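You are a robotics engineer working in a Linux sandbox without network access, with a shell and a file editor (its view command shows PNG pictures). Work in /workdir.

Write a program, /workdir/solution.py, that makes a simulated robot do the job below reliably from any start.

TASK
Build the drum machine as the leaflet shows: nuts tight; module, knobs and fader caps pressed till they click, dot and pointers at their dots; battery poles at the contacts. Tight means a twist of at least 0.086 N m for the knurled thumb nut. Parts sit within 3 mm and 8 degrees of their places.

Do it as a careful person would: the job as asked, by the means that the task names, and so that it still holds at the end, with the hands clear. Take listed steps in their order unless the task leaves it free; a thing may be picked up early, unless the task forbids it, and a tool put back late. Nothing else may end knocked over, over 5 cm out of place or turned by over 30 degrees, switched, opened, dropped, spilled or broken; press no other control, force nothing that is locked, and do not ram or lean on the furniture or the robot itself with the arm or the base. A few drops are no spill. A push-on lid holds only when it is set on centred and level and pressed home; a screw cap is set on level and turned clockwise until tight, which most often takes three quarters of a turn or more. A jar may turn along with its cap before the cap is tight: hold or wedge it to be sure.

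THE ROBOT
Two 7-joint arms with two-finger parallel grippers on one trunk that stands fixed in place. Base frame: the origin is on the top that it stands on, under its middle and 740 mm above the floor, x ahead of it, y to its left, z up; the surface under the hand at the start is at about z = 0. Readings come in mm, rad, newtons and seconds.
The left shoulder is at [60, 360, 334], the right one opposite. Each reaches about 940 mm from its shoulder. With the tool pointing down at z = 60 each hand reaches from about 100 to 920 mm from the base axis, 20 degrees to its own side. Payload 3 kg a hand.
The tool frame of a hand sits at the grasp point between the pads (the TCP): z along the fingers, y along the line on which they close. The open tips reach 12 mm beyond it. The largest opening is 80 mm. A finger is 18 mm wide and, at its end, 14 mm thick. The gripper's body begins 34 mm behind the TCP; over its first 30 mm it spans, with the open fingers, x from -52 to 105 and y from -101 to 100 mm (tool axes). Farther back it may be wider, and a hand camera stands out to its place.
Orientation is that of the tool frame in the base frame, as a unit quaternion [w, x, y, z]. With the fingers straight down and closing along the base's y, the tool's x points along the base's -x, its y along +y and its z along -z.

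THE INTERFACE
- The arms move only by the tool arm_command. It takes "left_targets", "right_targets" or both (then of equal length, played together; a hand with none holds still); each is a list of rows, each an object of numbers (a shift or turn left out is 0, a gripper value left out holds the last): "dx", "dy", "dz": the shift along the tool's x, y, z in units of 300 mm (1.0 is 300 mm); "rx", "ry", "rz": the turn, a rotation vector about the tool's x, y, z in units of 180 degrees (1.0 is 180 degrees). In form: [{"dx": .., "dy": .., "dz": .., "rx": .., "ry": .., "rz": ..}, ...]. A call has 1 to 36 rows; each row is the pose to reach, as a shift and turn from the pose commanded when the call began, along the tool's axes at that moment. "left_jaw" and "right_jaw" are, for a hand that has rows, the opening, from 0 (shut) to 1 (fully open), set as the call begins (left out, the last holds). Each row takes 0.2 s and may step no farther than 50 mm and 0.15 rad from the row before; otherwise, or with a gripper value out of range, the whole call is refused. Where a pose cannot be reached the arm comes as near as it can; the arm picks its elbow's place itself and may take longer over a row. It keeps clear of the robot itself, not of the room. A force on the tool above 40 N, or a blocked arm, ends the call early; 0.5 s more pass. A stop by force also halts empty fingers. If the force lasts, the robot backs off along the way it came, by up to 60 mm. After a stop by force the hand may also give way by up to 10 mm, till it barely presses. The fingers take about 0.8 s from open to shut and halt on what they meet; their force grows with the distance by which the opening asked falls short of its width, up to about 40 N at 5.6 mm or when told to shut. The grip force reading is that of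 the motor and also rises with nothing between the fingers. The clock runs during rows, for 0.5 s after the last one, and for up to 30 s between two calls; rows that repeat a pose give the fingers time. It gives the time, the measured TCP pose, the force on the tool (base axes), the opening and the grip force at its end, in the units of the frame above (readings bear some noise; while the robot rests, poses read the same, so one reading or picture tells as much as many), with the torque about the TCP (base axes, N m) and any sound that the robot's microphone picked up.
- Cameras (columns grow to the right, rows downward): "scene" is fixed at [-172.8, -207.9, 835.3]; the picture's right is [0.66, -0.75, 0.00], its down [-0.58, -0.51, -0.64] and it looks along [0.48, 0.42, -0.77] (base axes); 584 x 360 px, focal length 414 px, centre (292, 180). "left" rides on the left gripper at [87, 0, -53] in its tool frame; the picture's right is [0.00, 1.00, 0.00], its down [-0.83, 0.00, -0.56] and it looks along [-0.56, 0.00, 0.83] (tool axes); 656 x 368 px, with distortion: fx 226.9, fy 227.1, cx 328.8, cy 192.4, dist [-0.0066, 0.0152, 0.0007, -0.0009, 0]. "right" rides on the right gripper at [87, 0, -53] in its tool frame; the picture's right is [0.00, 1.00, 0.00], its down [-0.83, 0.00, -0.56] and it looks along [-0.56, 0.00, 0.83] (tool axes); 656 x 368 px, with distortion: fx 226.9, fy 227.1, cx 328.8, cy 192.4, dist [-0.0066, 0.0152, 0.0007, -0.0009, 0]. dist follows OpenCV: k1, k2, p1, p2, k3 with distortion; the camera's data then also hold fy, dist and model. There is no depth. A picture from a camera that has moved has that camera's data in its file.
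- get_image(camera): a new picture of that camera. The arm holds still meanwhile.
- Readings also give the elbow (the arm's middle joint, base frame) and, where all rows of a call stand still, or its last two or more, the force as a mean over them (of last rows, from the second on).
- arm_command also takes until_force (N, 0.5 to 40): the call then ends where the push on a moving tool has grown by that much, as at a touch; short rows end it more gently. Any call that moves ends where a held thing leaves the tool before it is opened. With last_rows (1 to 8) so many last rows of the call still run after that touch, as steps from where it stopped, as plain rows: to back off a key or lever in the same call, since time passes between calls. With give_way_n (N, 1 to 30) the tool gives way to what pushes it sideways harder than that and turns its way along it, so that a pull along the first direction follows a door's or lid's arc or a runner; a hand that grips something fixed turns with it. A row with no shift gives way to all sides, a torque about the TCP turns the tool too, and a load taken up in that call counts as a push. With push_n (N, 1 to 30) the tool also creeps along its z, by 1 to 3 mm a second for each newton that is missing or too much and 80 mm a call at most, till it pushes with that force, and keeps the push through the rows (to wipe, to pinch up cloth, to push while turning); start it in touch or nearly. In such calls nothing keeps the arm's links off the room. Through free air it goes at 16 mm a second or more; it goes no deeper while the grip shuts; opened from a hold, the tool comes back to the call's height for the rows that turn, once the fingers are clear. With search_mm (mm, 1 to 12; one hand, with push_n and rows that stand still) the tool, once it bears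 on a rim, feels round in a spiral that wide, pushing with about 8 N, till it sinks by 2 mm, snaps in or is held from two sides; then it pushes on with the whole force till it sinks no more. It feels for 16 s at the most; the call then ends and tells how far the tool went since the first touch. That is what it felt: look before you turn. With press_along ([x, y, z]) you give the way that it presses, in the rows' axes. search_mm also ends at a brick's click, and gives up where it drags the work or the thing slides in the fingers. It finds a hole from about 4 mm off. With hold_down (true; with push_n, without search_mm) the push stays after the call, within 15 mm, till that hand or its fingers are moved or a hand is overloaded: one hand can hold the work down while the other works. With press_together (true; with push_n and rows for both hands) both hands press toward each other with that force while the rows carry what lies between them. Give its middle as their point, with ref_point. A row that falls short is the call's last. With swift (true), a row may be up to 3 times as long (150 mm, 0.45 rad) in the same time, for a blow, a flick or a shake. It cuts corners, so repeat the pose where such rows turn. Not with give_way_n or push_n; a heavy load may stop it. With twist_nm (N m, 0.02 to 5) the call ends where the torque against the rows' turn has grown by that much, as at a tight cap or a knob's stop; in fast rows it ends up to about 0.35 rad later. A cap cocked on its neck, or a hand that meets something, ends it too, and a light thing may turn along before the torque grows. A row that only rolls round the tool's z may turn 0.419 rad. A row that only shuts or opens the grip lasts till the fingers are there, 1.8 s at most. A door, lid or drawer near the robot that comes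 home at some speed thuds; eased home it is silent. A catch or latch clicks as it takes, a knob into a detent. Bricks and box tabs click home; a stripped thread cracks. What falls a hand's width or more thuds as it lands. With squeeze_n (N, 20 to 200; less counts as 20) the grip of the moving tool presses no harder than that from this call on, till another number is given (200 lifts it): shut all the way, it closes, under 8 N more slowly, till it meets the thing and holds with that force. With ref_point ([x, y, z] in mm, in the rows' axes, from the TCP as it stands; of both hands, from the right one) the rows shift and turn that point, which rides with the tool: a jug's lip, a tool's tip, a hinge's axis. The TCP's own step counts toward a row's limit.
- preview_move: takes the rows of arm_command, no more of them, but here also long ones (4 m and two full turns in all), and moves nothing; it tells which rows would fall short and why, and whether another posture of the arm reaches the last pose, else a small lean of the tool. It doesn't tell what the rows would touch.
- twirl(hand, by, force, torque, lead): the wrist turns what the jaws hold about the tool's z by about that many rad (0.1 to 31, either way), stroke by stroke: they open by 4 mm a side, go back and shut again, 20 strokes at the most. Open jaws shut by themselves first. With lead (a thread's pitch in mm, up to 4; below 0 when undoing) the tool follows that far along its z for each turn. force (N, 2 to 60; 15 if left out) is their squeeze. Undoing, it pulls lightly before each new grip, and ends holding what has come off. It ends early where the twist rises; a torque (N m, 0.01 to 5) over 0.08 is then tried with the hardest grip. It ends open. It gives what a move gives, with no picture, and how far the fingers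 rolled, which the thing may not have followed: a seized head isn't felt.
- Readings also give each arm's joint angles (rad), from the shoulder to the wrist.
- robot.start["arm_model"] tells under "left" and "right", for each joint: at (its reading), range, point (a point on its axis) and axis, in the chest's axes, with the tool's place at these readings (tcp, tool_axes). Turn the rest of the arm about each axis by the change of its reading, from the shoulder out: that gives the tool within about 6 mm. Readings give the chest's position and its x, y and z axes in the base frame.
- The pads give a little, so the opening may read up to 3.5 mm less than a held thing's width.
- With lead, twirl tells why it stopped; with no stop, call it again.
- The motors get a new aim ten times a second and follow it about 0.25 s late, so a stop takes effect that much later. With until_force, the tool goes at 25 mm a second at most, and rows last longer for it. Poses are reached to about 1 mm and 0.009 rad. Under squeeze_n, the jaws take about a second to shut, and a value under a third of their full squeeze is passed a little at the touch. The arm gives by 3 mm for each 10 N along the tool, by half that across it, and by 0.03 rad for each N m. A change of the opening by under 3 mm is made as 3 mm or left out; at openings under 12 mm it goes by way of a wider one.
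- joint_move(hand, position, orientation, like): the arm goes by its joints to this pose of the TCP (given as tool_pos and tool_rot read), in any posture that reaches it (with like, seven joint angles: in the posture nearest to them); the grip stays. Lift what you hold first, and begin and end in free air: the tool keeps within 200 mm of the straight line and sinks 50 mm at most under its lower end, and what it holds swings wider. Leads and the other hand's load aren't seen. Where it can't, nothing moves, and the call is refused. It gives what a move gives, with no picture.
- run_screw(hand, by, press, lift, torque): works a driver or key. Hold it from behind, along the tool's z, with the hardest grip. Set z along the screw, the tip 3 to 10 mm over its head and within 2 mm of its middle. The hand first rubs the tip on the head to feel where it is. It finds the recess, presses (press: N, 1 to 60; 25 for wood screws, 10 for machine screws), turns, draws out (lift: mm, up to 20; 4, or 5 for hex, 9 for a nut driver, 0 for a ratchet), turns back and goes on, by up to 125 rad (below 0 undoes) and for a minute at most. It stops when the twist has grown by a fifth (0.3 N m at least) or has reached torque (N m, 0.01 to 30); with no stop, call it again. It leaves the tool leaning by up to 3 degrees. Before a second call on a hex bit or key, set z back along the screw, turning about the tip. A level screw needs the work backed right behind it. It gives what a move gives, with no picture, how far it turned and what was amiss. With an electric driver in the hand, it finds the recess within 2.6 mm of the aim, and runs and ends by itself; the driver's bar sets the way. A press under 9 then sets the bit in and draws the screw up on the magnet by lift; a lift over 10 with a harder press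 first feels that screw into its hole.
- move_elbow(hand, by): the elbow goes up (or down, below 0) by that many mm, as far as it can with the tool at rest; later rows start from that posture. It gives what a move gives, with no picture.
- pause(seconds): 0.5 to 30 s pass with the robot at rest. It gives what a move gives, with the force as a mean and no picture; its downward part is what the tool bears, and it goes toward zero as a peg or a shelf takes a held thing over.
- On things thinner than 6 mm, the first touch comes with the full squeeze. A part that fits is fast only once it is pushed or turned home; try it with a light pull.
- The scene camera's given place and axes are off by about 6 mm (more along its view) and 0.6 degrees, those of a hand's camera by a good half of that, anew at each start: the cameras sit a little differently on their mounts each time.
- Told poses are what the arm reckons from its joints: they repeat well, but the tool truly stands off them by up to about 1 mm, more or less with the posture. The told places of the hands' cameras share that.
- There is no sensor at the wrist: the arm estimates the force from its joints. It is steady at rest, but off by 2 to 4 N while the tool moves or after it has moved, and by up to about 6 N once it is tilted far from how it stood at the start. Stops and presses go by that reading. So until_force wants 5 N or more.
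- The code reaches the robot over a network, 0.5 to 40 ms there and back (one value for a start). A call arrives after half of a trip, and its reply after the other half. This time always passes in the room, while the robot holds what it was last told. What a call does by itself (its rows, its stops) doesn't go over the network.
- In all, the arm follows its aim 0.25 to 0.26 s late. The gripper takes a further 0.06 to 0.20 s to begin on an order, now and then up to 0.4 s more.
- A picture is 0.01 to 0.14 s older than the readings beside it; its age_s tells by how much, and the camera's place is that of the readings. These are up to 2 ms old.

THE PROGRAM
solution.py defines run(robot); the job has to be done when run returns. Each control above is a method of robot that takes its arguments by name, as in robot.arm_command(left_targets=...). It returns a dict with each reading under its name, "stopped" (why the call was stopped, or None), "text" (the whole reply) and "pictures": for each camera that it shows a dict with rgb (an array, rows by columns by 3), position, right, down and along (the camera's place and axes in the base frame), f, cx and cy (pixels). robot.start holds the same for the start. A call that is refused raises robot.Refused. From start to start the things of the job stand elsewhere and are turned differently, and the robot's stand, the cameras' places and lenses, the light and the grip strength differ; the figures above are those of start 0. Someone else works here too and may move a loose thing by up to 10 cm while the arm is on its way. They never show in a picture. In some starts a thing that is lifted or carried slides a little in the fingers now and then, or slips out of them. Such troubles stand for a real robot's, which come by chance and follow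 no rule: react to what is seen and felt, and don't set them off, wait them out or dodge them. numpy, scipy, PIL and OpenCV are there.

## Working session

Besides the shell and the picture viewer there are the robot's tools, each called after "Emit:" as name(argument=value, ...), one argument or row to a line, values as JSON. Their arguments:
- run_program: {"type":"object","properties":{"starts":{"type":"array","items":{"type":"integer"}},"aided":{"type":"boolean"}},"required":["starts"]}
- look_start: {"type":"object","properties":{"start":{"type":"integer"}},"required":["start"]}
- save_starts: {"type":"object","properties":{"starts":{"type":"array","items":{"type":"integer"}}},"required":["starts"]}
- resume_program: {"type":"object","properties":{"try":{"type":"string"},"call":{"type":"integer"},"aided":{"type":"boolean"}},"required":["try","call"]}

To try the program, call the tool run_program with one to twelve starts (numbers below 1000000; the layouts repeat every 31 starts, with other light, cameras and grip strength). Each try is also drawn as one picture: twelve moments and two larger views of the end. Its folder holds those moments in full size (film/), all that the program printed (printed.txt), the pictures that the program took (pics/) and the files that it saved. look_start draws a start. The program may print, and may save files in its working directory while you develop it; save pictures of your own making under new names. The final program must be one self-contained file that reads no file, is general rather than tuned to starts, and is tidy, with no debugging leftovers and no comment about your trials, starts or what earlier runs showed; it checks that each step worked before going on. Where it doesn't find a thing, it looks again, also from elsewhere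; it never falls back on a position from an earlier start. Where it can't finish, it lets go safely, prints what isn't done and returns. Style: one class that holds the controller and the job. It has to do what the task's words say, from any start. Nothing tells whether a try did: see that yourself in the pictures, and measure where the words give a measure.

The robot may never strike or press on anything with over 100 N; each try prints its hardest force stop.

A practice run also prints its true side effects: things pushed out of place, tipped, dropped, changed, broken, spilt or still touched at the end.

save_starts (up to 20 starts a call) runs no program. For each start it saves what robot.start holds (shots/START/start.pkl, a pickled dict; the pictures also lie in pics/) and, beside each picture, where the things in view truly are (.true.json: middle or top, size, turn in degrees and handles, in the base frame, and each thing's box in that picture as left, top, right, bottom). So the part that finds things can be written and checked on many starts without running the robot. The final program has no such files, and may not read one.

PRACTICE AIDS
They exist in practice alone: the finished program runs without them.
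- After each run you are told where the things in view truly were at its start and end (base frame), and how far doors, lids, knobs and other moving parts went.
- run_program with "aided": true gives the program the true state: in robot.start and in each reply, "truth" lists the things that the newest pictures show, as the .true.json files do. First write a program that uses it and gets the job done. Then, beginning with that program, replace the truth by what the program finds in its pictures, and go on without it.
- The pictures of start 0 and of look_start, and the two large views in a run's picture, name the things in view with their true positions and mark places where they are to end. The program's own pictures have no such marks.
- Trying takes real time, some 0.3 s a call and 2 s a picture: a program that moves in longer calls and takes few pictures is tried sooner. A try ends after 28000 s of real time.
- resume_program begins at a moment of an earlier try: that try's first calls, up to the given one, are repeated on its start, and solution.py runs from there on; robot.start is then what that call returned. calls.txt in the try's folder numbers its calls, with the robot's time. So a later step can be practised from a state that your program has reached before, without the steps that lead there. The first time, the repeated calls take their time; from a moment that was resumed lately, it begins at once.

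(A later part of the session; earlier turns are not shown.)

```bash
cd /workdir && cat src/00_head.py src/10_geom.py src/20_kin.py src/25_room.py
```

```text
"""Builds the drum machine kit with two arms, from their cameras and force readings alone.

Lengths are in mm, joint angles in rad and yaws in degrees. A pose is a 4x4 matrix in the base
frame. The case's frame lies on the table under its middle, with x along the row of knobs and y
toward them; a part's frame lies under its middle and is parallel to the case's once it is fitted.
"""
from contextlib import contextmanager, suppress
from itertools import product
from types import SimpleNamespace

import cv2
import numpy as np
from scipy import ndimage
from scipy.optimize import least_squares
from scipy.sparse.csgraph import shortest_path
from scipy.spatial.transform import Rotation

HANDS = ("left", "right")
POINTING_DOWN = np.diag([-1.0, 1.0, -1.0, 1.0])
ON_TABLE = np.eye(6)[[0, 1, 5]]     # the twists that a standing thing can make
TIP = 12.0          # finger tips beyond the tool's origin
FINGER = 14.0       # thickness of a finger at its end
FULL_OPENING = 80.0
CAMERA = np.array([87.0, 0.0, -53.0])
GAMMA = 2.2         # of the pictures
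SURVEY_HEIGHT = 440.0
SURVEY_SPOTS = {"left": [(230, 650), (440, 640), (650, 520), (650, 190), (400, 270), (170, 160)],
                "right": [(170, -140), (390, -60), (650, -120), (650, -430), (440, -400), (270, -520)]}

ROOM_GAP = 2.5      # least room to other things where a hand works
WAY_GAP = 15.0      # and on its way there
ROBOT_GAP = 20.0    # least room to the robot's own body, to begin with
SWING_GAP = 55.0    # and what a move by the joints needs
SLACK = 1.5         # by which a move that has been planned may get tighter before it is given up
GRIP_ROOM = 6.0     # between each open finger and the part that it is to take
CARRY_HEIGHT = 75.0     # of a carried part's foot: over all of the kit
LOW_CARRY_HEIGHT = 62.0     # close to its own shoulder, a hand cannot lift higher
SURE = 0.45         # the share of a model's edges that a picture has to show
UPRIGHT = 0.72      # and that of a small part's top, if it stands the right way up
FLIP = 8.0          # the cost of a posture with the wrist turned over; an easy one costs about 1
ATTEMPTS = 20       # at each step of the job

# The arm stretched upright, from the shoulder: elbow, wrist from the elbow, tool from the wrist.
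UPPER_ARM = np.array([82.5, 0.0, 316.0])
FOREARM = np.array([-82.5, 0.0, 384.0])
WRIST = np.array([-88.0, 0.0, 207.0])

# Spheres that cover an arm and its hand, as (link, x, y, z, radius). Link 2 is placed from the
# shoulder, 3 from the elbow, 4 and 5 from the wrist and 6 is the tool's frame.
ARM_SPHERES = np.array(
    [(0, 0, y, 0, 58) for y in (-62, 62)] + [(2, 0, 0, z, 60) for z in (110, 210)]
    + [(2, 82, y, 316, 58) for y in (-50, 50)] + [(3, -82, 0, z, 58) for z in (80, 150)]
    + [(4, 0, 55, -120, 42), (4, 0, 62, -10, 52), (5, 0, 0, 0, 52)]
    + [(6, 0, 0, -240, 48), (6, 0, 0, -185, 48), (6, 0, 0, -130, 53)] + [(6, 0, y, -66, 32) for y in (-72, -36, 0, 36, 72)]
    + [(6, 0, y, z, 16) for y in (-87, 87) for z in (-48, -85)]
    + [(6, -42, y, z, 15) for y in (-10, 10) for z in (-55, -75)] + [(6, 55, 0, -70, 20), (6, 92, 0, -66, 21)], float)
HAND_SPHERES = ARM_SPHERES[ARM_SPHERES[:, 0] == 6, 1:]
# Those of a shut finger, as (x, y, z, radius) in the tool's frame.
FINGER_SPHERES = np.array([(-4, 7, 5, 7.5), (4, 7, 5, 7.5), (0, 9, -7, 10), (0, 14, -22, 14)], float)
# The camera's post between the arms.
POST_SPHERES = np.array([(0, 0, 0, 53), (0, 0, 40, 46)]
                        + [(x, y, 91, 16) for x in range(-123, 58, 18) for y in (-14, 14)]
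                        + [(-0.255 * z, 0, 100 + z, 22) for z in range(0, 900, 30)], float)

# The map of the room: its corner, cell size and extent, and the heights at which it is carved.
MAP_CORNER = np.array([-100.0, -1000.0])
MAP_CELL = 5.0
MAP_SHAPE = (200, 420)
MAP_LEVELS = np.r_[0:130:10, 140:300:20].astype(float)
LEAFLET_LEAN = 27.0

# The kit, in the case's frame.
SWITCHES = [(x, y) for y in (-18.0, -64.0) for x in (-43.0, 0.0, 43.0)]
STUDS = [(-92.0, 75.0), (92.0, -75.0), (92.0, 75.0), (-92.0, -75.0)]
SHAFTS = [(x, 68.0) for x in (-54.0, -18.0, 18.0, 54.0)]
STEMS = [(-87.0, -13.0), (87.0, 12.0)]
SOCKET = (46.0, 29.0)
HOLDER = (-33.3, 29.0)
HANDLE = (0.0, 29.0)

# The job in the leaflet's order: each part's kind and colour, and where its foot is to be.
STEPS = [SimpleNamespace(kind=kind, colour=colour, seat=(*place, height)) for kind, colours, places, height in [
    ("module", ["purple"], [SOCKET], 17.2),
    ("battery", ["orange"], [HOLDER], 18.0),
    ("pad", ["blue", "yellow", "red", "red", "blue", "yellow"], SWITCHES, 28.0),
    ("plate", ["cream"], [(0.0, 0.0)], 36.0),
    ("nut", ["yellow"] * 4, STUDS, 39.0),
    ("knob", ["black", "teal", "black", "teal"], SHAFTS, 40.0),
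    ("cap", ["orange"] * 2, STEMS, 40.0)] for colour, place in zip(colours, places)]

# How the parts are handled. tips: height of the finger tips over the foot. grips: yaws of the tool
# on the part. turn: degrees by which the part may sit turned. entry, rest: height of the foot where
# the part meets its seat, and where it is let go or pressed. push: newtons that make it click.
# free: by how much the jaws open to let go of it.
HANDLING = {kind: SimpleNamespace(tips=tips, grips=grips, turn=turn, entry=entry, rest=rest, push=push, free=free)
            for kind, tips, grips, turn, entry, rest, push, free in [
                ("module", 7.5, (0, 180), 360, 24.0, 18.2, 24, 5.0),
                ("battery", 10.0, (0, 180), 360, 28.0, 18.0, 0, 3.8),
                ("pad", 11.0, (0, 90, 180, 270), 90, 36.0, 33.5, 0, 5.0),
                ("plate", 5.5, (0, 180), 360, 52.0, 36.0, 0, 8.0),
                ("nut", 3.0, range(0, 360, 30), 30, 47.0, 43.5, 0, 9.0),
                ("knob", 5.0, (35, 50, 130, 145, 215, 230, 310, 325), 360, 52.0, 41.3, 24, 6.0),
                ("cap", 3.0, (0, 90, 180, 270), 180, 49.0, 40.9, 14, 8.0)]}
FREE_RUN = 2400.0       # degrees that a nut may run down its stud before it bears
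NUT_TORQUE = 0.13       # N m, half as much again as a tight nut needs
PITCH = 0.8

LEANS = (-34, -27, -20, -12, 0, 15, 30, 48)   # of the tool, to take a part that is hard to get at or to tip one over

# Solids as (length, width, foot, top, x, y, radius of the edges); a width of 0 makes a cylinder.
# Of the case, only the cheeks are fitted to pictures; "works" is all of it, for the fingers.
SOLIDS = {
    "pad": [(30.0, 30.0, 0.0, 17.6, 0, 0, 1.5), (34.0, 34.0, 0.0, 2.5, 0, 0, 0.3)],
    "nut": [(17.4, 0, 0.0, 12.0, 0, 0, 1.0)],
    "knob": [(18.3, 0, 0.0, 16.8, 0, 0, 1.0)],
    "cap": [(20.0, 13.0, 0.0, 14.0, 0, 0, 1.0)],
    "module": [(39.7, 17.6, 5.5, 15.1, 0, 0, 0.7)],
    "battery": [(45.6, 25.6, 0.0, 17.1, 2.6, 0, 2.0)],
    "plate": [(207.7, 179.9, 0.0, 3.1, 0, 0, 0.0), (55.8, 17.8, 3.1, 17.7, *HANDLE, 0.0)],
    "case": [(11.6, 185.5, 0.0, 38.7, x, 0, 1.5) for x in (-111.2, 111.2)],
    "works": [(length, width, 0.0, top, x, y, 0.0) for length, width, top, places in [
        (234, 186, 13, [(0, 0)]), (12, 186, 39, [(-111, 0), (111, 0)]), (234, 6, 36, [(0, -90), (0, 90)]),
        (131, 88, 28, [(0, -43.5)]), (16, 16, 31, SWITCHES), (56, 33, 25, [HOLDER]), (38, 18, 22, [SOCKET]),
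        (10, 72, 33, [(-87, 0), (87, 0)]), (3, 6, 49, STEMS), (15, 0, 31, SHAFTS), (6, 0, 52, SHAFTS),
        (7, 0, 47, STUDS)] for x, y in places],
}
# Colours beside the table's own, as (least hue, greatest hue, least saturation); see _tint.
COLOURS = {"red": (-12, 14, 0.7), "orange": (-55, 10, 0.3), "yellow": (-88, -51, 0.27), "blue": (95, 135, 0.35),
           "teal": (140, 181, 0.22), "purple": (45, 80, 0.33), "cream": (5, 55, 0.1)}
SHADOW_CAST = np.array([0.33, -0.94])   # the way in which the table's red and blue shift in shadows
# The small parts: how many there are of each, and by how many degrees each can turn and look the same.
STOCK = {("module", "purple"): 1, ("battery", "orange"): 1, ("pad", "red"): 2, ("pad", "blue"): 2,
         ("pad", "yellow"): 2, ("nut", "yellow"): 4, ("knob", "black"): 2, ("knob", "teal"): 2, ("cap", "orange"): 2}
SYMMETRY = {"pad": 90, "cap": 180, "module": 180, "battery": 180, "nut": 0, "knob": 0}
# The marks on the parts' tops, as (length, width, x, y, z), with the colour channel that shows
# each best and whether it is brighter (1) or darker (-1) there than the part.
MARKS = {kind: SimpleNamespace(shape=shape, channel=channel, sign=sign) for kind, shape, channel, sign in [
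    ("module", (7.8, 0, -13.35, 0.0, 15.1), 1, 1),
    ("battery", (10.5, 25.0, -14.15, 0.0, 17.1), 0, -1),
    ("nut", (5.0, 0, 0.0, 0.0, 12.0), 0, -1),
    ("knob", (2.8, 10.0, 0.0, 5.0, 17.2), 0, 1),
    ("cap", (18.4, 2.0, 0.0, 0.0, 14.1), 2, 1)]}
BATTERY_LENGTH = 48.4   # with its poles
# The case with all that it may come to hold.
BULK = {"case": [(234.0, 186.0, 0.0, 39.0, 0, 0, 0.0), (202.0, 168.0, 39.0, 54.0, 0, 0, 0.0),
                 (127.0, 19.0, 54.0, 57.0, 0, 68.0, 0.0)]}


class DrumMachineBuilder:
    """The controller of the two arms and the assembly job."""

    class Trouble(Exception):
        """A step did not work out."""

    def __init__(self, robot):
        self.robot = robot
        self.state = robot.start
        self.arms = {hand: self._read_arm(hand) for hand in HANDS}
        self.aim = {hand: self._tool(hand) for hand in HANDS}
        self.mount = {camera: np.zeros(6) for camera in (*HANDS, "scene")}
        self.held = dict.fromkeys(HANDS)
        self.lost = None
        self.barred = []
        self.leeway = 0.0
        self.berth = ROBOT_GAP
        self.gauged = None
        self.parked = set()
        self.clicked = False
        self.placed = None
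        self.shaken = False
        self.run = 0.0
        self.misgivings = 0
        self.table_tint = {}
        self.case = None
        self.loose = []
        self.steps = list(STEPS)
        self.done = []
        self.wall = 700.0
        self.solid = np.ones((len(MAP_LEVELS), *MAP_SHAPE), bool)
        self.distances = np.zeros(self.solid.shape, np.float32)

    # ------------------------------------------------------------------ geometry

    @staticmethod
    def _pose(x=0.0, y=0.0, z=0.0, yaw=0.0, pitch=0.0):
        pose = np.eye(4)
        pose[:3, :3] = Rotation.from_euler("ZY", [yaw, pitch], degrees=True).as_matrix()
        pose[:3, 3] = x, y, z
        return pose

    @classmethod
    def _down(cls, x, y, z, yaw=0.0, pitch=0.0):
        """A tool pose with the fingers down; at yaw 0 the camera is on the side of -x."""
        return cls._pose(x, y, z, yaw, pitch) @ POINTING_DOWN

    @staticmethod
    def _shifted(pose, x=0.0, y=0.0, z=0.0):
        pose = pose.copy()
        pose[:3, 3] += x, y, z
        return pose

    @staticmethod
    def _twisted(pose, twist):
        """The pose shifted by twist[:3] and turned about its origin by twist[3:] (degrees)."""
        pose = pose.copy()
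        pose[:3, :3] = cv2.Rodrigues(np.radians(twist[3:6]))[0] @ pose[:3, :3]
        pose[:3, 3] += twist[:3]
        return pose

    @staticmethod
    def _between(start, end):
        """The twist, in base axes, that takes one pose to another."""
        turn = Rotation.from_matrix(end[:3, :3] @ start[:3, :3].T).as_rotvec(degrees=True)
        return np.r_[end[:3, 3] - start[:3, 3], turn]

    @staticmethod
    def _apply(pose, points):
        return np.asarray(points, float) @ pose[:3, :3].T + pose[:3, 3]

    @staticmethod
    def _yaw(pose):
        return np.degrees(np.arctan2(-pose[0, 1], pose[1, 1]))

    @staticmethod
    def _ring(length, width, x=0.0, y=0.0, z=0.0):
        """Corners of a level rectangle, or of a circle if the width is 0, anticlockwise."""
        if width:
            flat = np.array([[1, -1], [1, 1], [-1, 1], [-1, -1]]) * [length / 2, width / 2]
        else:
            angles = np.linspace(0, 2 * np.pi, 24, endpoint=False)
            flat = np.c_[np.cos(angles), np.sin(angles)] * length / 2
        return np.c_[flat + [x, y], np.full(len(flat), z)]

    @classmethod
    def _corners(cls, *solids):
        return np.vstack([cls._ring(length, width, x, y, z)
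                          for length, width, foot, top, x, y, _ in solids for z in (foot, top)])

    @staticmethod
    def _along(ring, spacing, margin=0.0):
        """Points on a closed polygon with their directions, as rows of six numbers."""
        rows = []
        for start, end in zip(ring, np.roll(ring, -1, axis=0)):
            length = np.linalg.norm(end - start)
            count = max(1, int((length - 2 * margin) / spacing))
            steps = margin + (np.arange(count) + 0.5) * (length - 2 * margin) / count
            way = (end - start) / length
            rows.append(np.c_[start + steps[:, None] * way, np.tile(way, (count, 1))])
        return np.vstack(rows)

    # ------------------------------------------------------------------ kinematics

    def _read_arm(self, hand):
        """Shoulder, joint ranges and the signs that mirror this arm into a common convention."""
        model = self.robot.start["arm_model"][hand]
        mirror = np.sign(model["axis"][0][2])
        signs = np.array([mirror, 1, mirror, 1, mirror, 1, mirror])
        shoulder = np.array(model["point"][1]) + [0, 0, self.robot.start["chest position"][2]]
        return SimpleNamespace(shoulder=shoulder, signs=signs, side=np.sign(shoulder[1]),
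                               limits=np.sort(np.array(model["range"]) * signs[:, None]) + [0.05, -0.05])

    def _joints(self, hand):
        return np.array(self.state[hand + "_joint angles"]) * self.arms[hand].signs

    def _tool(self, hand):
        w, x, y, z = self.state[hand + "_tool_rot"]
        pose = np.eye(4)
        pose[:3, :3] = Rotation.from_quat([x, y, z, w]).as_matrix()
        pose[:3, 3] = self.state[hand + "_tool_pos"]
        return pose

    @staticmethod
    def _turns(axis, angles):
        """Rotation matrices about y or z, one for each angle."""
        cos, sin = np.cos(angles), np.sin(angles)
        zero, one = np.zeros_like(cos), np.ones_like(cos)
        rows = ([cos, -sin, zero, sin, cos, zero, zero, zero, one] if axis == "z"
                else [cos, zero, sin, zero, one, zero, -sin, zero, cos])
        return np.stack(rows, -1).reshape(-1, 3, 3)

    def _chain(self, hand, joints):
        """Link rotations, elbow, wrist and tool poses for rows of joint angles."""
        joints = np.atleast_2d(joints)
        links, turn = [], np.eye(3)
        for axis, angles in zip("zyzyzyz", joints.T):
            turn = turn @ self._turns(axis, angles)
            links.append(turn)
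        elbow = self.arms[hand].shoulder + links[2] @ UPPER_ARM
        wrist = elbow + links[3] @ FOREARM
        tool = np.tile(np.eye(4), (len(joints), 1, 1))
        tool[:, :3, :3], tool[:, :3, 3] = links[6], wrist + links[5] @ WRIST
        return SimpleNamespace(links=links, elbow=elbow, wrist=wrist, tool=tool)

    def _solve(self, hand, pose):
        """All postures that reach a pose, in closed form for a sweep of the last joint."""
        arm = self.arms[hand]
        q7 = np.tile(np.arange(*arm.limits[6], 0.02), 2)
        branch = np.repeat([1, -1], len(q7) // 2)
        link6 = pose[:3, :3] @ self._turns("z", -q7)
        back = arm.shoulder - pose[:3, 3] + link6 @ WRIST
        upper, fore = np.linalg.norm(UPPER_ARM), np.linalg.norm(FOREARM)
        straight = np.arctan2(*UPPER_ARM[::2]) - np.arctan2(*FOREARM[::2])
        with np.errstate(invalid="ignore"):
            q4 = straight + np.arccos(((back ** 2).sum(1) - upper ** 2 - fore ** 2) / (2 * upper * fore))
            seen4 = -(self._turns("y", -q4) @ UPPER_ARM + FOREARM)
            seen6 = np.einsum("nji,nj->ni", link6, back)
            q6 = (branch * np.arccos(seen4[:, 2] / np.hypot(seen6[:, 0], seen6[:, 2]))
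                  - np.arctan2(seen6[:, 0], seen6[:, 2]))
        seen5 = np.einsum("nij,nj->ni", self._turns("y", q6), seen6)
        q5 = np.arctan2(0.0, seen4[:, 0]) - np.arctan2(seen5[:, 1], seen5[:, 0])
        link3 = link6 @ self._turns("y", -q6) @ self._turns("z", -q5) @ self._turns("y", -q4)
        found = []
        for lean in (1, -1):
            q1 = np.arctan2(lean * link3[:, 1, 2], lean * link3[:, 0, 2])
            q2 = lean * np.arccos(np.clip(link3[:, 2, 2], -1, 1))
            q3 = np.arctan2(lean * link3[:, 2, 1], -lean * link3[:, 2, 0])
            found.append(np.c_[q1, q2, q3, q4, q5, q6, q7])
        found = np.vstack(found)
        found[:, :6] = (found[:, :6] + np.pi) % (2 * np.pi) - np.pi
        return found[((found >= arm.limits[:, 0]) & (found <= arm.limits[:, 1])).all(1)]

    def _strain(self, hand, joints):
        """How awkward postures are: twisted, with the elbow low, or near a joint's end."""
        limits = self.arms[hand].limits
        slack = np.minimum(joints - limits[:, 0], limits[:, 1] - joints)
        slack[:, 3] = np.minimum(2 * slack[:, 3], joints[:, 3] - 0.45)
        sideways = np.abs(self._chain(hand, joints).links[3][:, 2, 1])
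        return (0.3 * np.abs(joints[:, 2]) + 0.5 * np.abs(joints[:, 4]) + 4 * sideways ** 2
                + 60 * (np.maximum(0.2 - slack, 0) ** 2).sum(1))

    # ------------------------------------------------------------------ room to move in

    def _spheres(self, hand, joints, opening=FULL_OPENING, load=None):
        """Middles and radii of the spheres that cover an arm, its fingers and points of a load."""
        chain = self._chain(hand, joints)
        fingers = FINGER_SPHERES + [0, opening / 2, 0, 0]
        extra = [fingers, fingers * [1, -1, 1, 1]] + ([] if load is None else [np.c_[load, np.ones(len(load))]])
        model = np.vstack([ARM_SPHERES, np.insert(np.vstack(extra), 0, 6, axis=1)])
        link = model[:, 0].astype(int)
        shoulder = np.broadcast_to(self.arms[hand].shoulder, chain.elbow.shape)
        origins = np.stack([shoulder] * 3 + [chain.elbow, chain.wrist, chain.wrist, chain.tool[:, :3, 3]], 1)
        turns = np.stack(chain.links, 1)
        return origins[:, link] + np.einsum("nsij,sj->nsi", turns[:, link], model[:, 1:4]), model[:, 4]

    def _base_spheres(self, hand):
        x, y, _ = self.arms[hand].shoulder
        return np.array([(x - 75, y, 40, 85), (x, y, 20, 87), (x, y, 60, 85), (x, y, 100, 81), (x, y, 140, 81),
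                         (x, y, 180, 80), (x, y, 240, 64), (x, y, 300, 62)], float)

    @staticmethod
    def _gap(middles, radii, others):
        """For each row of spheres, the least distance to some other spheres."""
        squares = ((middles ** 2).sum(2)[..., None] - 2 * middles @ others[:, :3].T + (others[:, :3] ** 2).sum(1))
        return (np.sqrt(np.maximum(squares, 0)) - radii[:, None] - others[:, 3]).min((1, 2))

    def _robot_gap(self, hand, middles, radii, other_joints=None):
        """How far an arm stays from the other one and from its own base."""
        other = self._other(hand)
        theirs, sizes = self._spheres(other, self._joints(other) if other_joints is None else other_joints)
        rest = np.vstack([np.c_[theirs[0], sizes], self._base_spheres(other)])
        own = np.vstack([self._base_spheres(hand)] + [np.c_[middles[:1, :2].mean(1), [[62.0]]]])
        upper = np.linalg.norm(middles[:, 8:, None] - middles[:, None, :3], axis=3) - radii[8:, None] - radii[:3]
        return np.minimum.reduce([self._gap(middles, radii, rest), self._gap(middles[:, 8:], radii[8:], own),
                                  upper.min((1, 2))])

    def _room_gap(self, middles, radii, ignore=()):
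        """How far spheres stay from the wall, the post, what the map holds and the things of the kit."""
        gap = np.minimum((self.wall - middles[..., 0] - radii).min(1), self._gap(middles, radii, POST_SPHERES))
        cells = np.round((middles[..., :2] - MAP_CORNER) / MAP_CELL).astype(int)
        cells = np.clip(cells, 0, np.array(MAP_SHAPE) - 1)
        above = np.maximum(middles[..., 2] - MAP_LEVELS[:, None, None] - 10, 0)
        mapped = np.hypot(self.distances[:, cells[..., 0], cells[..., 1]], above).min(0)
        gap = np.minimum(gap, (mapped - radii).min(1) + self.leeway)
        low = middles[..., 2].min(0) - radii < 110
        if low.any():
            for thing in self._things():
                if not any(thing is other for other in ignore):
                    gap = np.minimum(gap, (self._distance(thing, middles[:, low]) - radii[low]).min(1))
        return gap

    def _gaps(self, hand, joints, opening, load=None, ignore=(), other_joints=None):
        """For rows of joint angles, how far an arm stays from the robot and the room, and each sphere from the table."""
        middles, radii = self._spheres(hand, joints, opening, load)
        return (self._robot_gap(hand, middles, radii, other_joints), self._room_gap(middles[:, 4:], radii[4:], ignore),
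                middles[..., 2] - radii)

    def _distance(self, thing, points):
        """Distances of points from a thing, below zero inside it."""
        local = (points - thing.pose[:3, 3]) @ thing.pose[:3, :3]
        least = np.inf
        for length, width, foot, top, x, y, _ in BULK.get(thing.kind, SOLIDS[thing.kind]):
            off = np.abs(local - [x, y, (foot + top) / 2])
            if not width:
                off[..., 0], off[..., 1] = np.linalg.norm(off[..., :2], axis=-1), -length
            out = off - [length / 2, width / 2, (top - foot) / 2]
            least = np.minimum(least, np.linalg.norm(np.maximum(out, 0), axis=-1) + np.minimum(out.max(-1), 0))
        return least

    def _things(self):
        return self.loose + ([self.case] if self.case else [])

    @staticmethod
    def _other(hand):
        return HANDS[hand == "left"]
```

```bash
cd /workdir && cat src/30_motion.py src/35_travel.py
```

```text
    # ------------------------------------------------------------------ moves

    def _call(self, control, **arguments):
        try:
            self.state = getattr(self.robot, control)(**arguments)
        except self.robot.Refused as refusal:
            raise self.Trouble(f"{control} was refused: {refusal}") from refusal
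        self.clicked |= any(sound in self.state["text"].partition("heard:")[2] for sound in ("snap", "click"))
        for hand, held in self.held.items():
            if held and (self.state[hand + "_width"] < held.width - 5 or "left the tool" in str(self.state["stopped"])):
                self.held[hand], self.lost = None, SimpleNamespace(thing=held.thing, hand=hand)
                self.shaken = True
                raise self.Trouble(f"the {held.thing.kind} slipped out of the fingers")
        return self.state

    def _play(self, hand, poses, opening=None, **options):
        """Takes a hand through poses in one call, and keeps track of the pose last commanded."""
        start = self.aim[hand]
        rows = []
        for pose in poses:
            twist = self._between(start, pose).reshape(2, 3) @ start[:3, :3] / [[300.0], [180.0]]
            rows.append(dict(zip(("dx", "dy", "dz", "rx", "ry", "rz"), twist.ravel().tolist())))
        options[hand + "_targets"] = rows
        if opening is not None:
            options[hand + "_jaw"] = float(np.clip(opening / FULL_OPENING, 0, 1))
        reply = self._call("arm_command", **options)
        cut = reply["stopped"] or "push_n" in options or "out of reach" in reply["text"]
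        self.aim[hand] = self._tool(hand) if cut else poses[-1]
        self.berth += 4 * ("would meet" in reply["text"])
        return reply

    def _line(self, hand, *corners, step=40.0, rest=1, **options):
        """Moves a hand straight from pose to pose, by so many mm a row, and rests at the last for some rows."""
        poses = []
        for start, end in zip((self.aim[hand], *corners), corners):
            twist = self._between(start, end)
            count = int(np.ceil(max(np.linalg.norm(twist[:3]) / step, np.linalg.norm(twist[3:]) / 7.5, 1)))
            poses += [self._twisted(start, twist * row / count) for row in range(1, count + 1)]
        return self._play(hand, poses + poses[-1:] * rest, **options)

    def _align(self, hand, pose):
        """Brings a hand level with a pose more closely than one move does, by coming in anew where it is off."""
        for _ in range(8):
            miss = self._between(self._tool(hand), pose)[:2]
            off = np.abs(miss) > 0.25
            if not off.any():
                return
            aim = self._shifted(self.aim[hand], *(0.4 * miss * off))
            self._play(hand, [self._shifted(aim, *(-3.0 * np.sign(miss) * off)), aim, aim])

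    def _jaws(self, hand, opening, **options):
        self._play(hand, [self.aim[hand]], opening, **options)
        return self.state[hand + "_width"]

    def _swing(self, hand, pose, joints):
        """Goes by the joints to a pose, in the posture given; tells whether the robot took that on."""
        x, y, z, w = Rotation.from_matrix(pose[:3, :3]).as_quat().tolist()
        try:
            reply = self._call("joint_move", hand=hand, position=pose[:3, 3].tolist(), orientation=[w, x, y, z],
                               like=(joints * self.arms[hand].signs).tolist())
        except self.Trouble:
            if self.lost:
                raise
            return False
        self.aim[hand] = self._tool(hand) if reply["stopped"] else pose
        self._expect_at(hand, pose)
        return True

    # ------------------------------------------------------------------ postures and routes

    def _reach(self, hand, poses, opening=FULL_OPENING, load=None, ignore=(), other_joints=None, near=None, slack=0.0):
        """The best posture in which a hand can go straight through some poses, or None.

        It is given for the last pose, with a cost for strain, tight room and the way from near.
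        """
        if any(goal.hand == hand and (np.abs(self._between(goal.pose, poses[-1])) < [25] * 3 + [10] * 3).all()
               for goal in self.barred):
            return None
        joints = self._solve(hand, poses[0])
        joints = joints[(np.abs(joints[:, 2]) < 1.8) & (joints[:, 1] > -0.9)]
        if not len(joints):
            return None
        joints = joints[np.argsort(self._strain(hand, joints))]
        joints = np.vstack([joints[:2], joints[2::4]])[:60]
        cost = FLIP * (np.abs(joints[:, 4]) > 1.5)
        for index, pose in enumerate(poses):
            if index:
                options = self._solve(hand, pose)
                if not len(options):
                    return None
                apart = np.abs(joints[:, None] - options).sum(2)
                joints, apart = options[apart.argmin(1)], apart.min(1)
                cost = np.where(apart < 1.3, cost + 6 * np.maximum(apart - 0.6, 0), np.inf)
            robot, room, heights = self._gaps(hand, joints, opening, load, ignore, other_joints)
            room = np.minimum(room, heights[:, :len(ARM_SPHERES)].min(1) - 2)
            cost += (self._strain(hand, joints) + 4 * np.maximum(1 - robot / (SWING_GAP + 20), 0) ** 2
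                     + 3 * np.maximum(1 - room / 15, 0) ** 2 + 0.3 * np.maximum(ROBOT_GAP + 14 - robot, 0)) / len(poses)
            cost[(robot < self.berth - 2 * slack) | (room < ROOM_GAP - slack)] = np.inf
            if not np.isfinite(cost).any():
                return None
        if near is not None:
            cost += 0.08 * np.abs(joints - near).sum(1)
        best = cost.argmin()
        return SimpleNamespace(cost=cost[best], joints=joints[best], gap=robot[best], pose=poses[-1], hand=hand)

    @staticmethod
    def _cheapest(options):
        return min((option for option in options if option), key=lambda option: option.cost, default=None)

    def _carried(self, hand):
        """The hand's opening, and points in its frame that outline what it holds."""
        held = self.held[hand]
        return self.state[hand + "_width"], held and self._outline(held.thing.kind, held.pose)

    def _outline(self, kind, pose):
        rings = [self._ring(length, width or length, x, y, z)
                 for length, width, foot, top, x, y, _ in SOLIDS[kind] for z in ((foot,) if kind == "plate" else (foot, top))]
        return self._apply(pose, np.vstack([self._along(ring, 25.0)[:, :3] for ring in rings] + rings))

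    def _leg(self, hand, start, end):
        """The least gaps, to the robot and to the room, on the straight way between two postures."""
        ends = self._chain(hand, [start, end]).tool[:, :3, 3]
        count = int(max(np.abs(end - start).max() / 0.07, np.linalg.norm(ends[1] - ends[0]) / 14, 1)) + 2
        joints = np.linspace(start, end, count)
        gaps = self._gaps(hand, joints, *self._carried(hand))
        robot, room, heights = map(np.min, gaps)
        tools = self._chain(hand, joints).tool
        astray = np.linalg.norm(tools[:, :3, 3] - np.linspace(*ends, count), axis=1).max()
        tame = astray < 150 and tools[:, 2, 3].min() > ends[:, 2].min() - 30 and tools[:, 2, 2].max() < -0.6
        tame &= robot > SWING_GAP or abs(end[4] - start[4]) < 0.9
        return SimpleNamespace(robot=robot, room=min(room, heights - 5), tame=tame, tools=tools, joints=joints, gaps=gaps[0])

    def _stopovers(self, hand, start, end, count):
        """Postures with the tool down, scattered along the way between two others."""
        random = np.random.default_rng(count)
        ends = self._chain(hand, [start, end]).tool[:, :2, 3]
        found = []
        for share in np.clip(random.uniform(-0.25, 1.25, count), 0, 1):
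            scatter = random.uniform(0, count / 200)
            joints = start + share * (end - start)
            tool = self._chain(hand, joints).tool[0]
            place = tool[:2, 3] + random.uniform() * ([1 - share, share] @ ends - tool[:2, 3])
            x, y, yaw = [*place, self._yaw(tool)] + scatter * random.normal(0, [130, 130, 40])
            height = max(tool[2, 3], 2 * CARRY_HEIGHT * random.uniform(0.6, 1.0)) + 300 * random.uniform() ** 2
            found += self._nearest(hand, self._down(x, y, min(height, 600), yaw), joints + scatter * random.normal(0, 0.4, 7))
        return found

    def _nearest(self, hand, pose, joints):
        """The posture for a pose that is most like another, in a list that is empty if there is none."""
        options = self._solve(hand, pose)
        return list(options[np.argsort(np.abs(options - joints).sum(1) + 0.3 * self._strain(hand, options))[:1]])

    def _exits(self, hand, joints):
        """Postures a little way off from one, and those by which a wrist that is turned over turns back."""
        tool = self._chain(hand, joints).tool[0]
        found = [near for x, y, z in product((-70, 0, 70), (-70, 0, 70), (0, 45))
                 for near in self._nearest(hand, self._shifted(tool, x, y, z), joints)]
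        if abs(joints[4]) > 1.2:
            toward = np.arctan2(*(tool[:2, 3] - self.arms[hand].shoulder[:2])[::-1])
            middle = self.arms[hand].limits[6].mean()
            found += [(toward + turn, 0.1, 0.0, 2.5, np.sign(joints[4]) * 2.75 * share, 0.54 - 1.08 * share,
                       last + (middle - last) * (1 - share) / 2)
                      for turn in (-1.0, -0.5, 0.0, 0.5, 1.0) for share in (0.0, 0.5, 1.0) for last in (joints[6], middle)]
        return found

    def _roomy(self, hand, postures):
        """Those of some postures that have room about them."""
        postures = np.reshape(postures, (-1, 7))
        robot, room, _ = self._gaps(hand, postures, *self._carried(hand))
        return postures[(robot > self.berth + 15) & (room > WAY_GAP)]

    def _route(self, hand, goal):
        """The quickest chain of postures to a goal whose legs are all clear, as those legs."""
        start = self._joints(hand)
        ends = [self._leg(hand, joints, joints) for joints in (start, goal)]
        nodes = np.array([start, goal])
        legs = {}
        for count, longest in ((0, np.inf), (50, np.inf), (200, 1.5), (300, 1.2)):
            if count:
                exits = self._exits(hand, start) + self._exits(hand, goal) if len(nodes) == 2 else []
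                nodes = np.vstack([nodes, self._roomy(hand, exits + self._stopovers(hand, start, goal, count))])
            places = self._chain(hand, nodes).tool[:, :3, 3]
            spans = np.abs(nodes[:, None] - nodes).max(2)
            costs = 1.0 + spans + 0.002 * np.linalg.norm(places[:, None] - places, axis=2)
            costs[(spans > longest) | (np.abs(nodes[:, None, 4] - nodes[:, 4]) > (1.6 if count else 3.5))] = np.inf
            for _ in range(1 + count):
                before = shortest_path(costs, indices=0, return_predecessors=True)[1]
                if before[1] < 0:
                    break
                chain = [1]
                while chain[0]:
                    chain.insert(0, before[chain[0]])
                pairs = list(zip(chain, chain[1:]))
                for pair in pairs:
                    leg = legs[pair] = legs.get(pair) or self._leg(hand, *nodes[list(pair)])
                    tight = [ends[node] for node in pair if node < 2]
                    if (not leg.tame or leg.room < min([WAY_GAP] + [end.room - 1.5 for end in tight])
                            or leg.robot < min([self.berth + 12] + [end.robot - 3 for end in tight])):
                        costs[pair] = np.inf
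                if all(np.isfinite(costs[pair]) for pair in pairs):
                    return [legs[pair] for pair in pairs]
        raise self.Trouble(f"the {hand} hand has no clear way")

    def _travel(self, goal):
        """Takes a hand to a goal as _reach gives it. The plate may swing down in the fingers, so it goes higher."""
        hand = goal.hand
        stops = []
        if self.held[hand] and self.held[hand].thing.kind == "plate":
            stops = [near for joints in (self._joints(hand), goal.joints)
                     for near in self._nearest(hand, self._shifted(self._chain(hand, joints).tool[0], z=45), joints)
                     if np.abs(near - joints).max() < 0.5 and len(self._roomy(hand, near))]
        with self._trying(hand, goal.pose):
            for stop in [*stops, goal.joints]:
                route = self._route(hand, stop)
                self.parked.discard(hand)
                if stop is goal.joints:
                    route[-1].tools[-1] = goal.pose
                for leg in route:
                    self._cover(hand, leg)

    @contextmanager
    def _trying(self, hand, pose):
        """Bars a hand from a pose if what it tries there does not work out."""
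        try:
            yield
        except self.Trouble:
            self.barred += [] if self.lost else [SimpleNamespace(hand=hand, pose=pose)]
            raise

    def _cover(self, hand, leg):
        """Goes along a leg: by the joints where it is well clear of the robot, and by rows elsewhere."""
        reached = 0
        for least in (SWING_GAP, 2 * SWING_GAP):
            stretches = ndimage.find_objects(ndimage.label(leg.gaps > least)[0])
            clear, = max(stretches, key=lambda stretch: stretch[0].stop - stretch[0].start, default=[slice(0, 0)])
            if clear.stop - clear.start > min(len(leg.gaps) - 1, 5):
                self._follow(hand, leg.tools[reached + 1:clear.start + 1])
                reached = clear.start
                if self._swing(hand, leg.tools[clear.stop - 1], leg.joints[clear.stop - 1]):
                    reached = clear.stop - 1
                    break
        self._follow(hand, leg.tools[reached + 1:])

    def _follow(self, hand, poses):
        """Goes by rows along a dense trail of poses."""
        rows = [self.aim[hand]]
        for pose, after in zip(poses, poses[1:]):
            step = self._between(rows[-1], after)
            if np.linalg.norm(step[:3]) > 40 or np.linalg.norm(step[3:]) > 8:
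                rows.append(pose)
        rows += list(poses[-1:])
        rows = [self._twisted(start, self._between(start, end) * share) for start, end in zip(rows, rows[1:])
                for share in ((0.5, 1.0) if np.linalg.norm(self._between(start, end)[3:]) > 8 else (1.0,))]
        for first in range(0, len(rows), 18):
            self._play(hand, rows[first:first + 18])
            self._expect_at(hand, rows[first:first + 18][-1])

    def _expect_at(self, hand, pose):
        miss = self._between(self._tool(hand), pose)
        if self.state["stopped"] or np.linalg.norm(miss[:3]) > 6 or np.linalg.norm(miss[3:]) > 4:
            raise self.Trouble(f"the {hand} hand did not arrive: {self.state['stopped'] or 'it fell short'}")

    def _rest_posture(self, hand, point):
        """A posture up and out of the way, with the shoulder's slim side turned to a point."""
        arm = self.arms[hand]
        toward = np.arctan2(*(point[:2] - arm.shoulder[:2])[::-1])
        turn = arm.side * np.clip(arm.side * toward, -1.7, 0.3)
        outward = arm.side * 0.95 - turn
        return np.array([turn, -0.12, outward, 1.1, 0.0, 2.04 + 0.12 * np.cos(outward), 0.0])

    def _park(self, hand, point):
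        if hand in self.parked and np.linalg.norm(point[:2] - self.arms[hand].shoulder[:2]) > 480:
            return
        joints = self._rest_posture(hand, point)
        if np.abs(joints - self._joints(hand)).max() > 0.15:
            self._travel(SimpleNamespace(hand=hand, joints=joints, pose=self._chain(hand, joints).tool[0]))
        self.parked.add(hand)

    def _look(self, hand, x, y, height=SURVEY_HEIGHT):
        """A picture from about straight above a point, or None if the camera cannot get there."""
        poses = [self._down(0, 0, 0, yaw, pitch) for yaw in range(0, 360, 30) for pitch in (30, 10)]
        poses = [self._shifted(pose, *([x, y, height] - pose[:3, :3] @ CAMERA)) for pose in poses]
        for pitched in (poses[::2], poses[1::2]):
            goal = self._cheapest(self._reach(hand, [pose], *self._carried(hand), near=self._joints(hand))
                                  for pose in pitched)
            if goal:
                self._travel(goal)
                return self._snap(hand)
        return None
```

```bash
cd /workdir && cat src/50_survey.py src/55_plan.py
```

```text
    # ------------------------------------------------------------------ survey

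    def _rise(self):
        """Takes both hands from where they start to a height that clears all that stands about."""
        for hand in HANDS:
            x, _, z = self.aim[hand][:3, 3]
            self._line(hand, self._shifted(self.aim[hand], x=min(0, 590 - x), z=max(0, 370 - z)), rest=0)

    def _take_over(self, hand, point):
        """Gets the other arm out of the way of work at a point."""
        self._park(self._other(hand), point)

    def _survey(self):
        """Maps the room, finds the kit and calibrates both cameras."""
        self._rise()
        views = []
        for hand in HANDS:
            self._take_over(hand, np.array([320.0, 60.0]))
            views += filter(None, [self._look(hand, x, y) for x, y in SURVEY_SPOTS[hand]])
        self.case = self._find_large("case", views)
        if not self.case:
            raise self.Trouble("the case is not to be seen")
        self._carve(views)
        for hand in reversed(HANDS):
            self._calibrate(hand, [view for view in views if view.camera == hand])
        self.loose = list(filter(None, [self._find_large("plate", views)]))
        for part in self._parts_in(views):
            if sum(self._sort(part) == self._sort(other) for other in self.loose) < STOCK[self._sort(part)]:
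                self.loose.append(part)
        self.solid[:] = True
        self._carve(views)

    def _calibrate(self, hand, views):
        """Finds how a hand's camera sits on its mount, from several sides of the empty case.

        The board is found in each picture by itself first; then one mount has to explain them all.
        """
        def misses(values):
            placed = self._apply(self._twisted(self.case.pose, values[:3] @ ON_TABLE), points)
            return np.concatenate([values[3:] * np.repeat([0.1, 1.0], 3)]
                                  + [(self._project(view, placed, values[3:]) - pixels).ravel() for view, pixels in seen])

        views = [view for view in views if self._showing(view, self.case.pose) > 0.4] + self._circle([hand], self.case.pose, 3)
        shots = [self._case_shots(view)[0] for view in views]
        ways = list(zip(np.eye(3), (range(-14, 15, 2), range(-14, 15, 2), (-6, 0, 6))))
        fits = [self._fit([shot], self._hunt([shot], self.case.pose, ways), np.eye(6), (5, 3, 2, 2), stiffness=0.1)
                for shot in shots]
        points = self._board_edges()[::8, :3]
        seen = [(view, self._project(view, self._apply(fit.pose, points))) for view, fit in zip(views, fits) if fit.share > 0.65]
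        rough = least_squares(misses, np.zeros(9), loss="soft_l1").x
        fit = self._fit(shots, self._twisted(self.case.pose, rough[:3] @ ON_TABLE), ON_TABLE, (3, 2, 2), rough[3:])
        if len(seen) < 3 or fit.share < 0.65:
            raise self.Trouble(f"the {hand} camera's pictures of the case do not agree")
        self.case.pose, self.mount[hand] = fit.pose, fit.mount

    def _circle(self, hands, pose, count):
        """Close pictures of a place on the table, from sides that lie far apart."""
        goals = []
        for hand, yaw, (x, y) in product(hands, range(0, 360, 45), [(0, 0), (70, 0), (-70, 0), (0, 70), (0, -70)]):
            goal = self._reach(hand, [pose @ self._down(x, y, 115, yaw)], near=self._joints(hand),
                               other_joints=self._rest_posture(self._other(hand), pose[:3, 3]))
            if goal:
                goal.cost += np.hypot(x, y) / 100 + 2 * (hand in self.parked) + max(SWING_GAP - goal.gap, 0) / 4
                goals.append(goal)
        views = []
        for _ in range(min(count + 3, len(goals))):
            goal, *goals = sorted(goals, key=lambda goal: goal.cost)
            with suppress(self.Trouble):
                views.append(self._view_from(goal))
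            if len(views) == count:
                break
            for other in goals:
                other.cost += 1.5 * (1 + goal.pose[:3, 0] @ other.pose[:3, 0]) ** 2 + 2 * (other.hand != goal.hand)
        if not views:
            raise self.Trouble("no camera can get close enough")
        return views

    def _view_from(self, goal):
        """Takes a hand to a goal and gives its camera's picture from there, once it is at rest."""
        self._take_over(goal.hand, goal.pose[:3, 3])
        self._travel(goal)
        self._play(goal.hand, [self.aim[goal.hand]])
        return self._snap(goal.hand)


    # ------------------------------------------------------------------ plans

    def _grip(self, kind, yaw):
        """An upright tool pose on a part, in the part's frame."""
        return self._down(*(HANDLE if kind == "plate" else (0.0, 0.0)), HANDLING[kind].tips + TIP, yaw)

    @staticmethod
    def _span(kind, grip):
        """The width of a part between the fingers."""
        length, width = SOLIDS[kind][kind == "plate"][:2]
        length = BATTERY_LENGTH if kind == "battery" else length
        return np.abs(grip[:2, 1]) @ [length, width] if width else length

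    def _dip(self, hand, pose, foot, opening, ignore, near=None, slack=0.0):
        """The goal from which a hand goes straight down to a pose, where its part's foot is that high."""
        for top in (CARRY_HEIGHT, LOW_CARRY_HEIGHT):
            poses = [self._raised(pose, share * (top - foot)) for share in (0.0, 0.5, 1.0)]
            goal = self._reach(hand, poses, opening, ignore=ignore, near=near, slack=slack,
                               other_joints=self._rest_posture(self._other(hand), pose[:3, 3]))
            if goal or np.linalg.norm(pose[:2, 3] - self.arms[hand].shoulder[:2]) > 300:
                return goal
        return None

    def _raised(self, pose, height):
        """A tool pose drawn up by some height, and back a little if the tool leans."""
        return self._shifted(pose, *(-height * pose[:2, 2]), height)

    def _pick(self, hand, part, grip, opening, ignore=(), slack=0.0):
        """The goal from which a hand can take a part in some grip, or None."""
        foot = min(part.pose[2, 3], self._outline(part.kind, part.pose)[:, 2].min())
        pick = self._dip(hand, part.pose @ grip, foot, opening, [*self._under(part), *ignore], self._joints(hand), slack)
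        if pick:
            vars(pick).update(part=part, grip=grip, opening=opening)
        return pick

    def _bites(self, part):
        """Tool poses all round a part in which the fingers get a hold on it, squarely or not.

        They come with their stance (yaw, lean, roll), the part's half width in them and a cost.
        """
        main = 2 if not SOLIDS[part.kind][0][1] else np.abs(part.pose[2, :3]).argmin()
        square = np.degrees(np.arctan2(*part.pose[1::-1, main]))
        table = np.array(list(product(square + np.arange(0, 360, 15), LEANS, (0, -10, 10, -20, 20),
                                      (0, -6, 6, -12, 12, -18, 18), (3, 0, -2.5, -5))))
        stances, along, depth = table[:, :3], table[:, 3:4], table[:, 4:]
        poses = np.tile(np.eye(4), (len(table), 1, 1))
        poses[:, :3, :3] = Rotation.from_euler("ZYX", stances, degrees=True).as_matrix() @ POINTING_DOWN[:3, :3]
        poses[:, :3, 3] = self._middle(part) + along * poses[:, :3, 0] + (depth - TIP) * poses[:, :3, 2]
        skin = np.vstack([self._along(self._ring(length, width, x, y, z), 2.5)[:, :3]
                          for length, width, foot, top, x, y, _ in SOLIDS[part.kind][part.kind == "plate":]
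                          for z in np.linspace(foot, top, 2 + int((top - foot) / 3))])
        x, y, z = np.moveaxis(np.float32(self._apply(part.pose, skin) - poses[:, None, :3, 3]) @ np.float32(poses[:, :3, :3]), 2, 0)
        between, gripped = (np.abs(x) < 10) & (z < TIP + 1), (np.abs(x) < 7.5) & (z < TIP - 2)
        halves = np.array([(side * y * between).max(1) for side in (-1, 1)])
        touching = np.min([(gripped & (side * y > half[:, None] - 1)).sum(1) for side, half in zip((-1, 1), halves)], 0)
        costs = 8 / np.sqrt(touching + 0.1) + np.ptp(halves, axis=0) / 2 + np.abs(table[:, 1:4]) @ [1 / 20, 1 / 6, 1 / 10]
        good = (touching >= 2) & (halves.min(0) > 4.5)
        return poses[good], stances[good], halves.max(0)[good], costs[good]

    def _pinches(self, part):
        """The best hold on a part in each stance that leaves the hand room.

        If these are few, the hand may come down beside the part, and sweep it in as it shuts.
        """
        centred, stances, halves, costs = self._bites(part)
        pinches = {}
        for room, aside in ((GRIP_ROOM, 0), (3.5, 0), (17, 12), (17, -12), (29, 24), (29, -24)):
            if aside and len(pinches) > 40:
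                break
            poses = centred.copy()
            poses[:, :2, 3] += aside * poses[:, :2, 1]
            gaps = self._pinch_gaps(part, poses, halves, room)
            for index in np.flatnonzero((gaps > 0) & (halves + room <= FULL_OPENING / 2)):
                stance = tuple(stances[index])
                pinch = SimpleNamespace(grip=np.linalg.inv(part.pose) @ poses[index], lean=stance[1],
                                        opening=2 * (halves[index] + room),
                                        cost=costs[index] + np.sqrt(abs(room - GRIP_ROOM)) + max(4 - gaps[index] / 3, 0))
                pinches[stance] = self._cheapest([pinch, pinches.get(stance)])
        return list(pinches.values())

    def _pinch_gaps(self, part, poses, halves, room):
        """For tool poses on a part of some half widths, by how much the open hand has more room than it needs."""
        def placed(points, spreads=np.zeros(1)):
            spread = points[:, :3] + spreads[:, None, None] * np.sign(points[:, 1:2]) * [0, 1, 0]
            return poses[:, None, :3, 3] + spread @ np.swapaxes(poses[:, :3, :3], 1, 2)

        fingers = np.vstack([FINGER_SPHERES, FINGER_SPHERES * [1, -1, 1, 1]])
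        middles = np.concatenate([placed(HAND_SPHERES), placed(fingers, halves + room)], 1)
        radii = np.r_[HAND_SPHERES[:, 3], fingers[:, 3]]
        bases = np.vstack([self._base_spheres(hand) for hand in HANDS])
        gaps = np.minimum.reduce([self._room_gap(middles, radii, self._under(part)) - ROOM_GAP,
                                  self._gap(middles, radii, bases) - self.berth,
                                  (middles[..., 2] - radii)[:, :len(HAND_SPHERES)].min(1) - 2 - ROOM_GAP])
        swept = placed(self._finger_points(room), halves)
        free = (gaps > 0) & (swept[..., 2].min(1) > 1.5)
        things = [other for other in self.loose if self._apart(other, part) < 80 and (other is not part or part.kind == "plate")]
        things += [self._thing("works", None, self.case.pose), *self._fitted()] * self._aloft(part)
        for thing in things:
            free[free] = self._distance(thing, swept[free]).min(1, initial=np.inf) > 1.2
        return gaps * free

    @staticmethod
    def _finger_points(room):
        """Points, in the frame of a shut tool, that fill the fingers and the room that they take to open a little."""
        return np.array([(x, side * y, z) for z, half, thick in ((TIP, 9, FINGER), (-5, 9, 15), (-22, 11, 27))
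                         for x in np.linspace(-half, half, 4) for side in (-1, 1) for y in np.linspace(1.5, room + thick, 6)])

    def _reachable(self, part, pinches, count):
        """Picks for the cheapest of some pinches that an arm can reach, till there are so many."""
        picks = []
        for pinch in sorted(pinches, key=lambda pinch: pinch.cost):
            for pick in filter(None, (self._pick(hand, part, pinch.grip, pinch.opening) for hand in HANDS)):
                pick.pinch, pick.cost = pinch, pick.cost + pinch.cost
                picks.append(pick)
            if sum(pick.cost < FLIP + pinch.cost for pick in picks) >= count:
                break
        return sorted(picks, key=lambda pick: pick.cost)[:count]

    def _crowded(self, step, grip):
        """Whether a finger in some grip would come down on a pad that sits beside a step's seat."""
        return step.kind == "pad" and abs(grip[0, 1]) > 0.5 and any(
            other.seat[1:] == step.seat[1:] and abs(other.seat[0] - step.seat[0]) < 50 for other in self.done)

    def _seatings(self, hand, step):
        """The ways in which a hand can bring a part to a step's seat: the one that it holds, or any."""
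        way, held = HANDLING[step.kind], self.held[hand]
        if held:
            grips = [self._pose(yaw=turn) @ np.linalg.inv(held.pose) for turn in range(0, 360, way.turn)]
        else:
            grips = [self._grip(step.kind, yaw) for yaw in way.grips]
        seatings = []
        for grip in grips:
            seating = self._dip(hand, self._seat(step) @ grip, step.seat[2], self._span(step.kind, grip) + way.free,
                                [self.case], *((self._joints(hand), SLACK) if held else ()))
            if seating and step.kind == "nut":
                back, on = self._stroke(hand, seating.joints, self._rest_posture(self._other(hand), seating.pose[:3, 3]))
                seating.cost += 400 / (back + on) - on / 400 if back + on >= (50 if held else 60) and on >= 25 else np.inf
            if seating and np.isfinite(seating.cost):
                vars(seating).update(grip=grip, yaw=round(self._yaw(grip)), cost=seating.cost + 6 * self._crowded(step, grip))
                seatings.append(seating)
        return seatings

    def _stroke(self, hand, joints, other_joints=None):
        """By how many degrees a hand in some posture can roll anticlockwise and clockwise."""
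        rolls = np.arange(-260, 261, 5)
        sweep = joints + np.outer(np.radians(rolls), np.eye(7)[6])
        robot, room, _ = self._gaps(hand, sweep, 30.0, ignore=[self.case], other_joints=other_joints)
        limits = self.arms[hand].limits[6]
        clear = (robot > self.berth + 4) & (room > 8) & (np.abs(sweep[:, 6] - limits.mean()) < np.ptp(limits) / 2 - 0.55)
        stretches = ndimage.label(clear | (rolls == 0))[0]
        window = rolls[stretches == stretches[rolls == 0]]
        return -window[0], window[-1]

    def _plan(self, parts, step, seatings, ignore=()):
        """The cheapest way to take one of some parts straight to a step's seat, or None."""
        way = HANDLING[step.kind]
        plans = []
        for hand, part, yaw in product(HANDS, parts, way.grips):
            fitting = [seating for seating in seatings[hand] if (seating.yaw - yaw) % way.turn == 0]
            grip = self._grip(step.kind, yaw)
            pick = fitting and self._pick(hand, part, grip, self._span(step.kind, grip) + 2 * GRIP_ROOM, ignore)
            plans += [SimpleNamespace(pick=pick, seating=seating, spot=None,
                                      cost=pick.cost + seating.cost + 0.3 * np.abs(pick.joints - seating.joints).sum()
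                                      + (hand in self.parked) - part.measured) for seating in fitting if pick]
        return self._cheapest(plans)

    def _spots(self, part, yaw, hands):
        """Free places on the table for a part, the handiest first for some hands."""
        places = np.array(list(product(range(140, 560, 20), range(-600, 701, 20), [0.0])))
        outline = self._outline(part.kind, self._pose(yaw=yaw)) * [1, 1, 0]
        points = places[:, None] + np.vstack([outline, outline / 2, outline[:1] * 0]) + [0, 0, 3]
        radii = np.zeros(points.shape[1])
        bases = np.vstack([self._base_spheres(hand) for hand in HANDS])
        room = np.minimum(self._room_gap(points, radii, [part]), self._gap(points, radii, bases))
        cost = np.linalg.norm(places - part.pose[:3, 3], axis=1) - (6 if part.astray else 3) * np.minimum(room, 60 + 70 * part.astray)
        for hand in HANDS:
            reach = np.linalg.norm(places[:, :2] - self.arms[hand].shoulder[:2], axis=1)
            cost += 3 * np.maximum(320 - reach, (reach - 730) * (hand in hands)).clip(0)
        cost += 3 * np.maximum(220 - np.linalg.norm(places, axis=1), 0)
        cost[room < (8 if part.kind == "plate" else 28)] = np.inf
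        return [self._pose(*places[index], yaw) for index in np.argsort(cost)[:30:5] if np.isfinite(cost[index])]

    def _relay_plan(self, parts, step, seatings):
        """A way to set one of some parts down where it can be taken straight to a step's seat, or None."""
        picks = [pick for part in parts for pick in self._reachable(part, self._pinches(part), 6)]
        finisher = self._cheapest(seatings["left"] + seatings["right"]).hand
        for pick, turn in product(sorted(picks, key=lambda pick: pick.cost)[:6], (0, 30, -30, 90, -90, 180)):
            relays = []
            for spot in self._spots(pick.part, self._yaw(pick.part.pose) + turn, (pick.hand, finisher)):
                drop = self._dip(pick.hand, spot @ pick.grip, 0.0, pick.opening, [pick.part], pick.joints)
                plan = drop and self._plan([self._thing(*self._sort(step), spot)], step, seatings, [pick.part])
                if plan:
                    relays.append(SimpleNamespace(pick=pick, spot=spot, cost=pick.cost + drop.cost + plan.cost
                                                  + 0.3 * np.abs(drop.joints - pick.joints).sum()))
            if relays:
                return self._cheapest(relays)
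        return None
```

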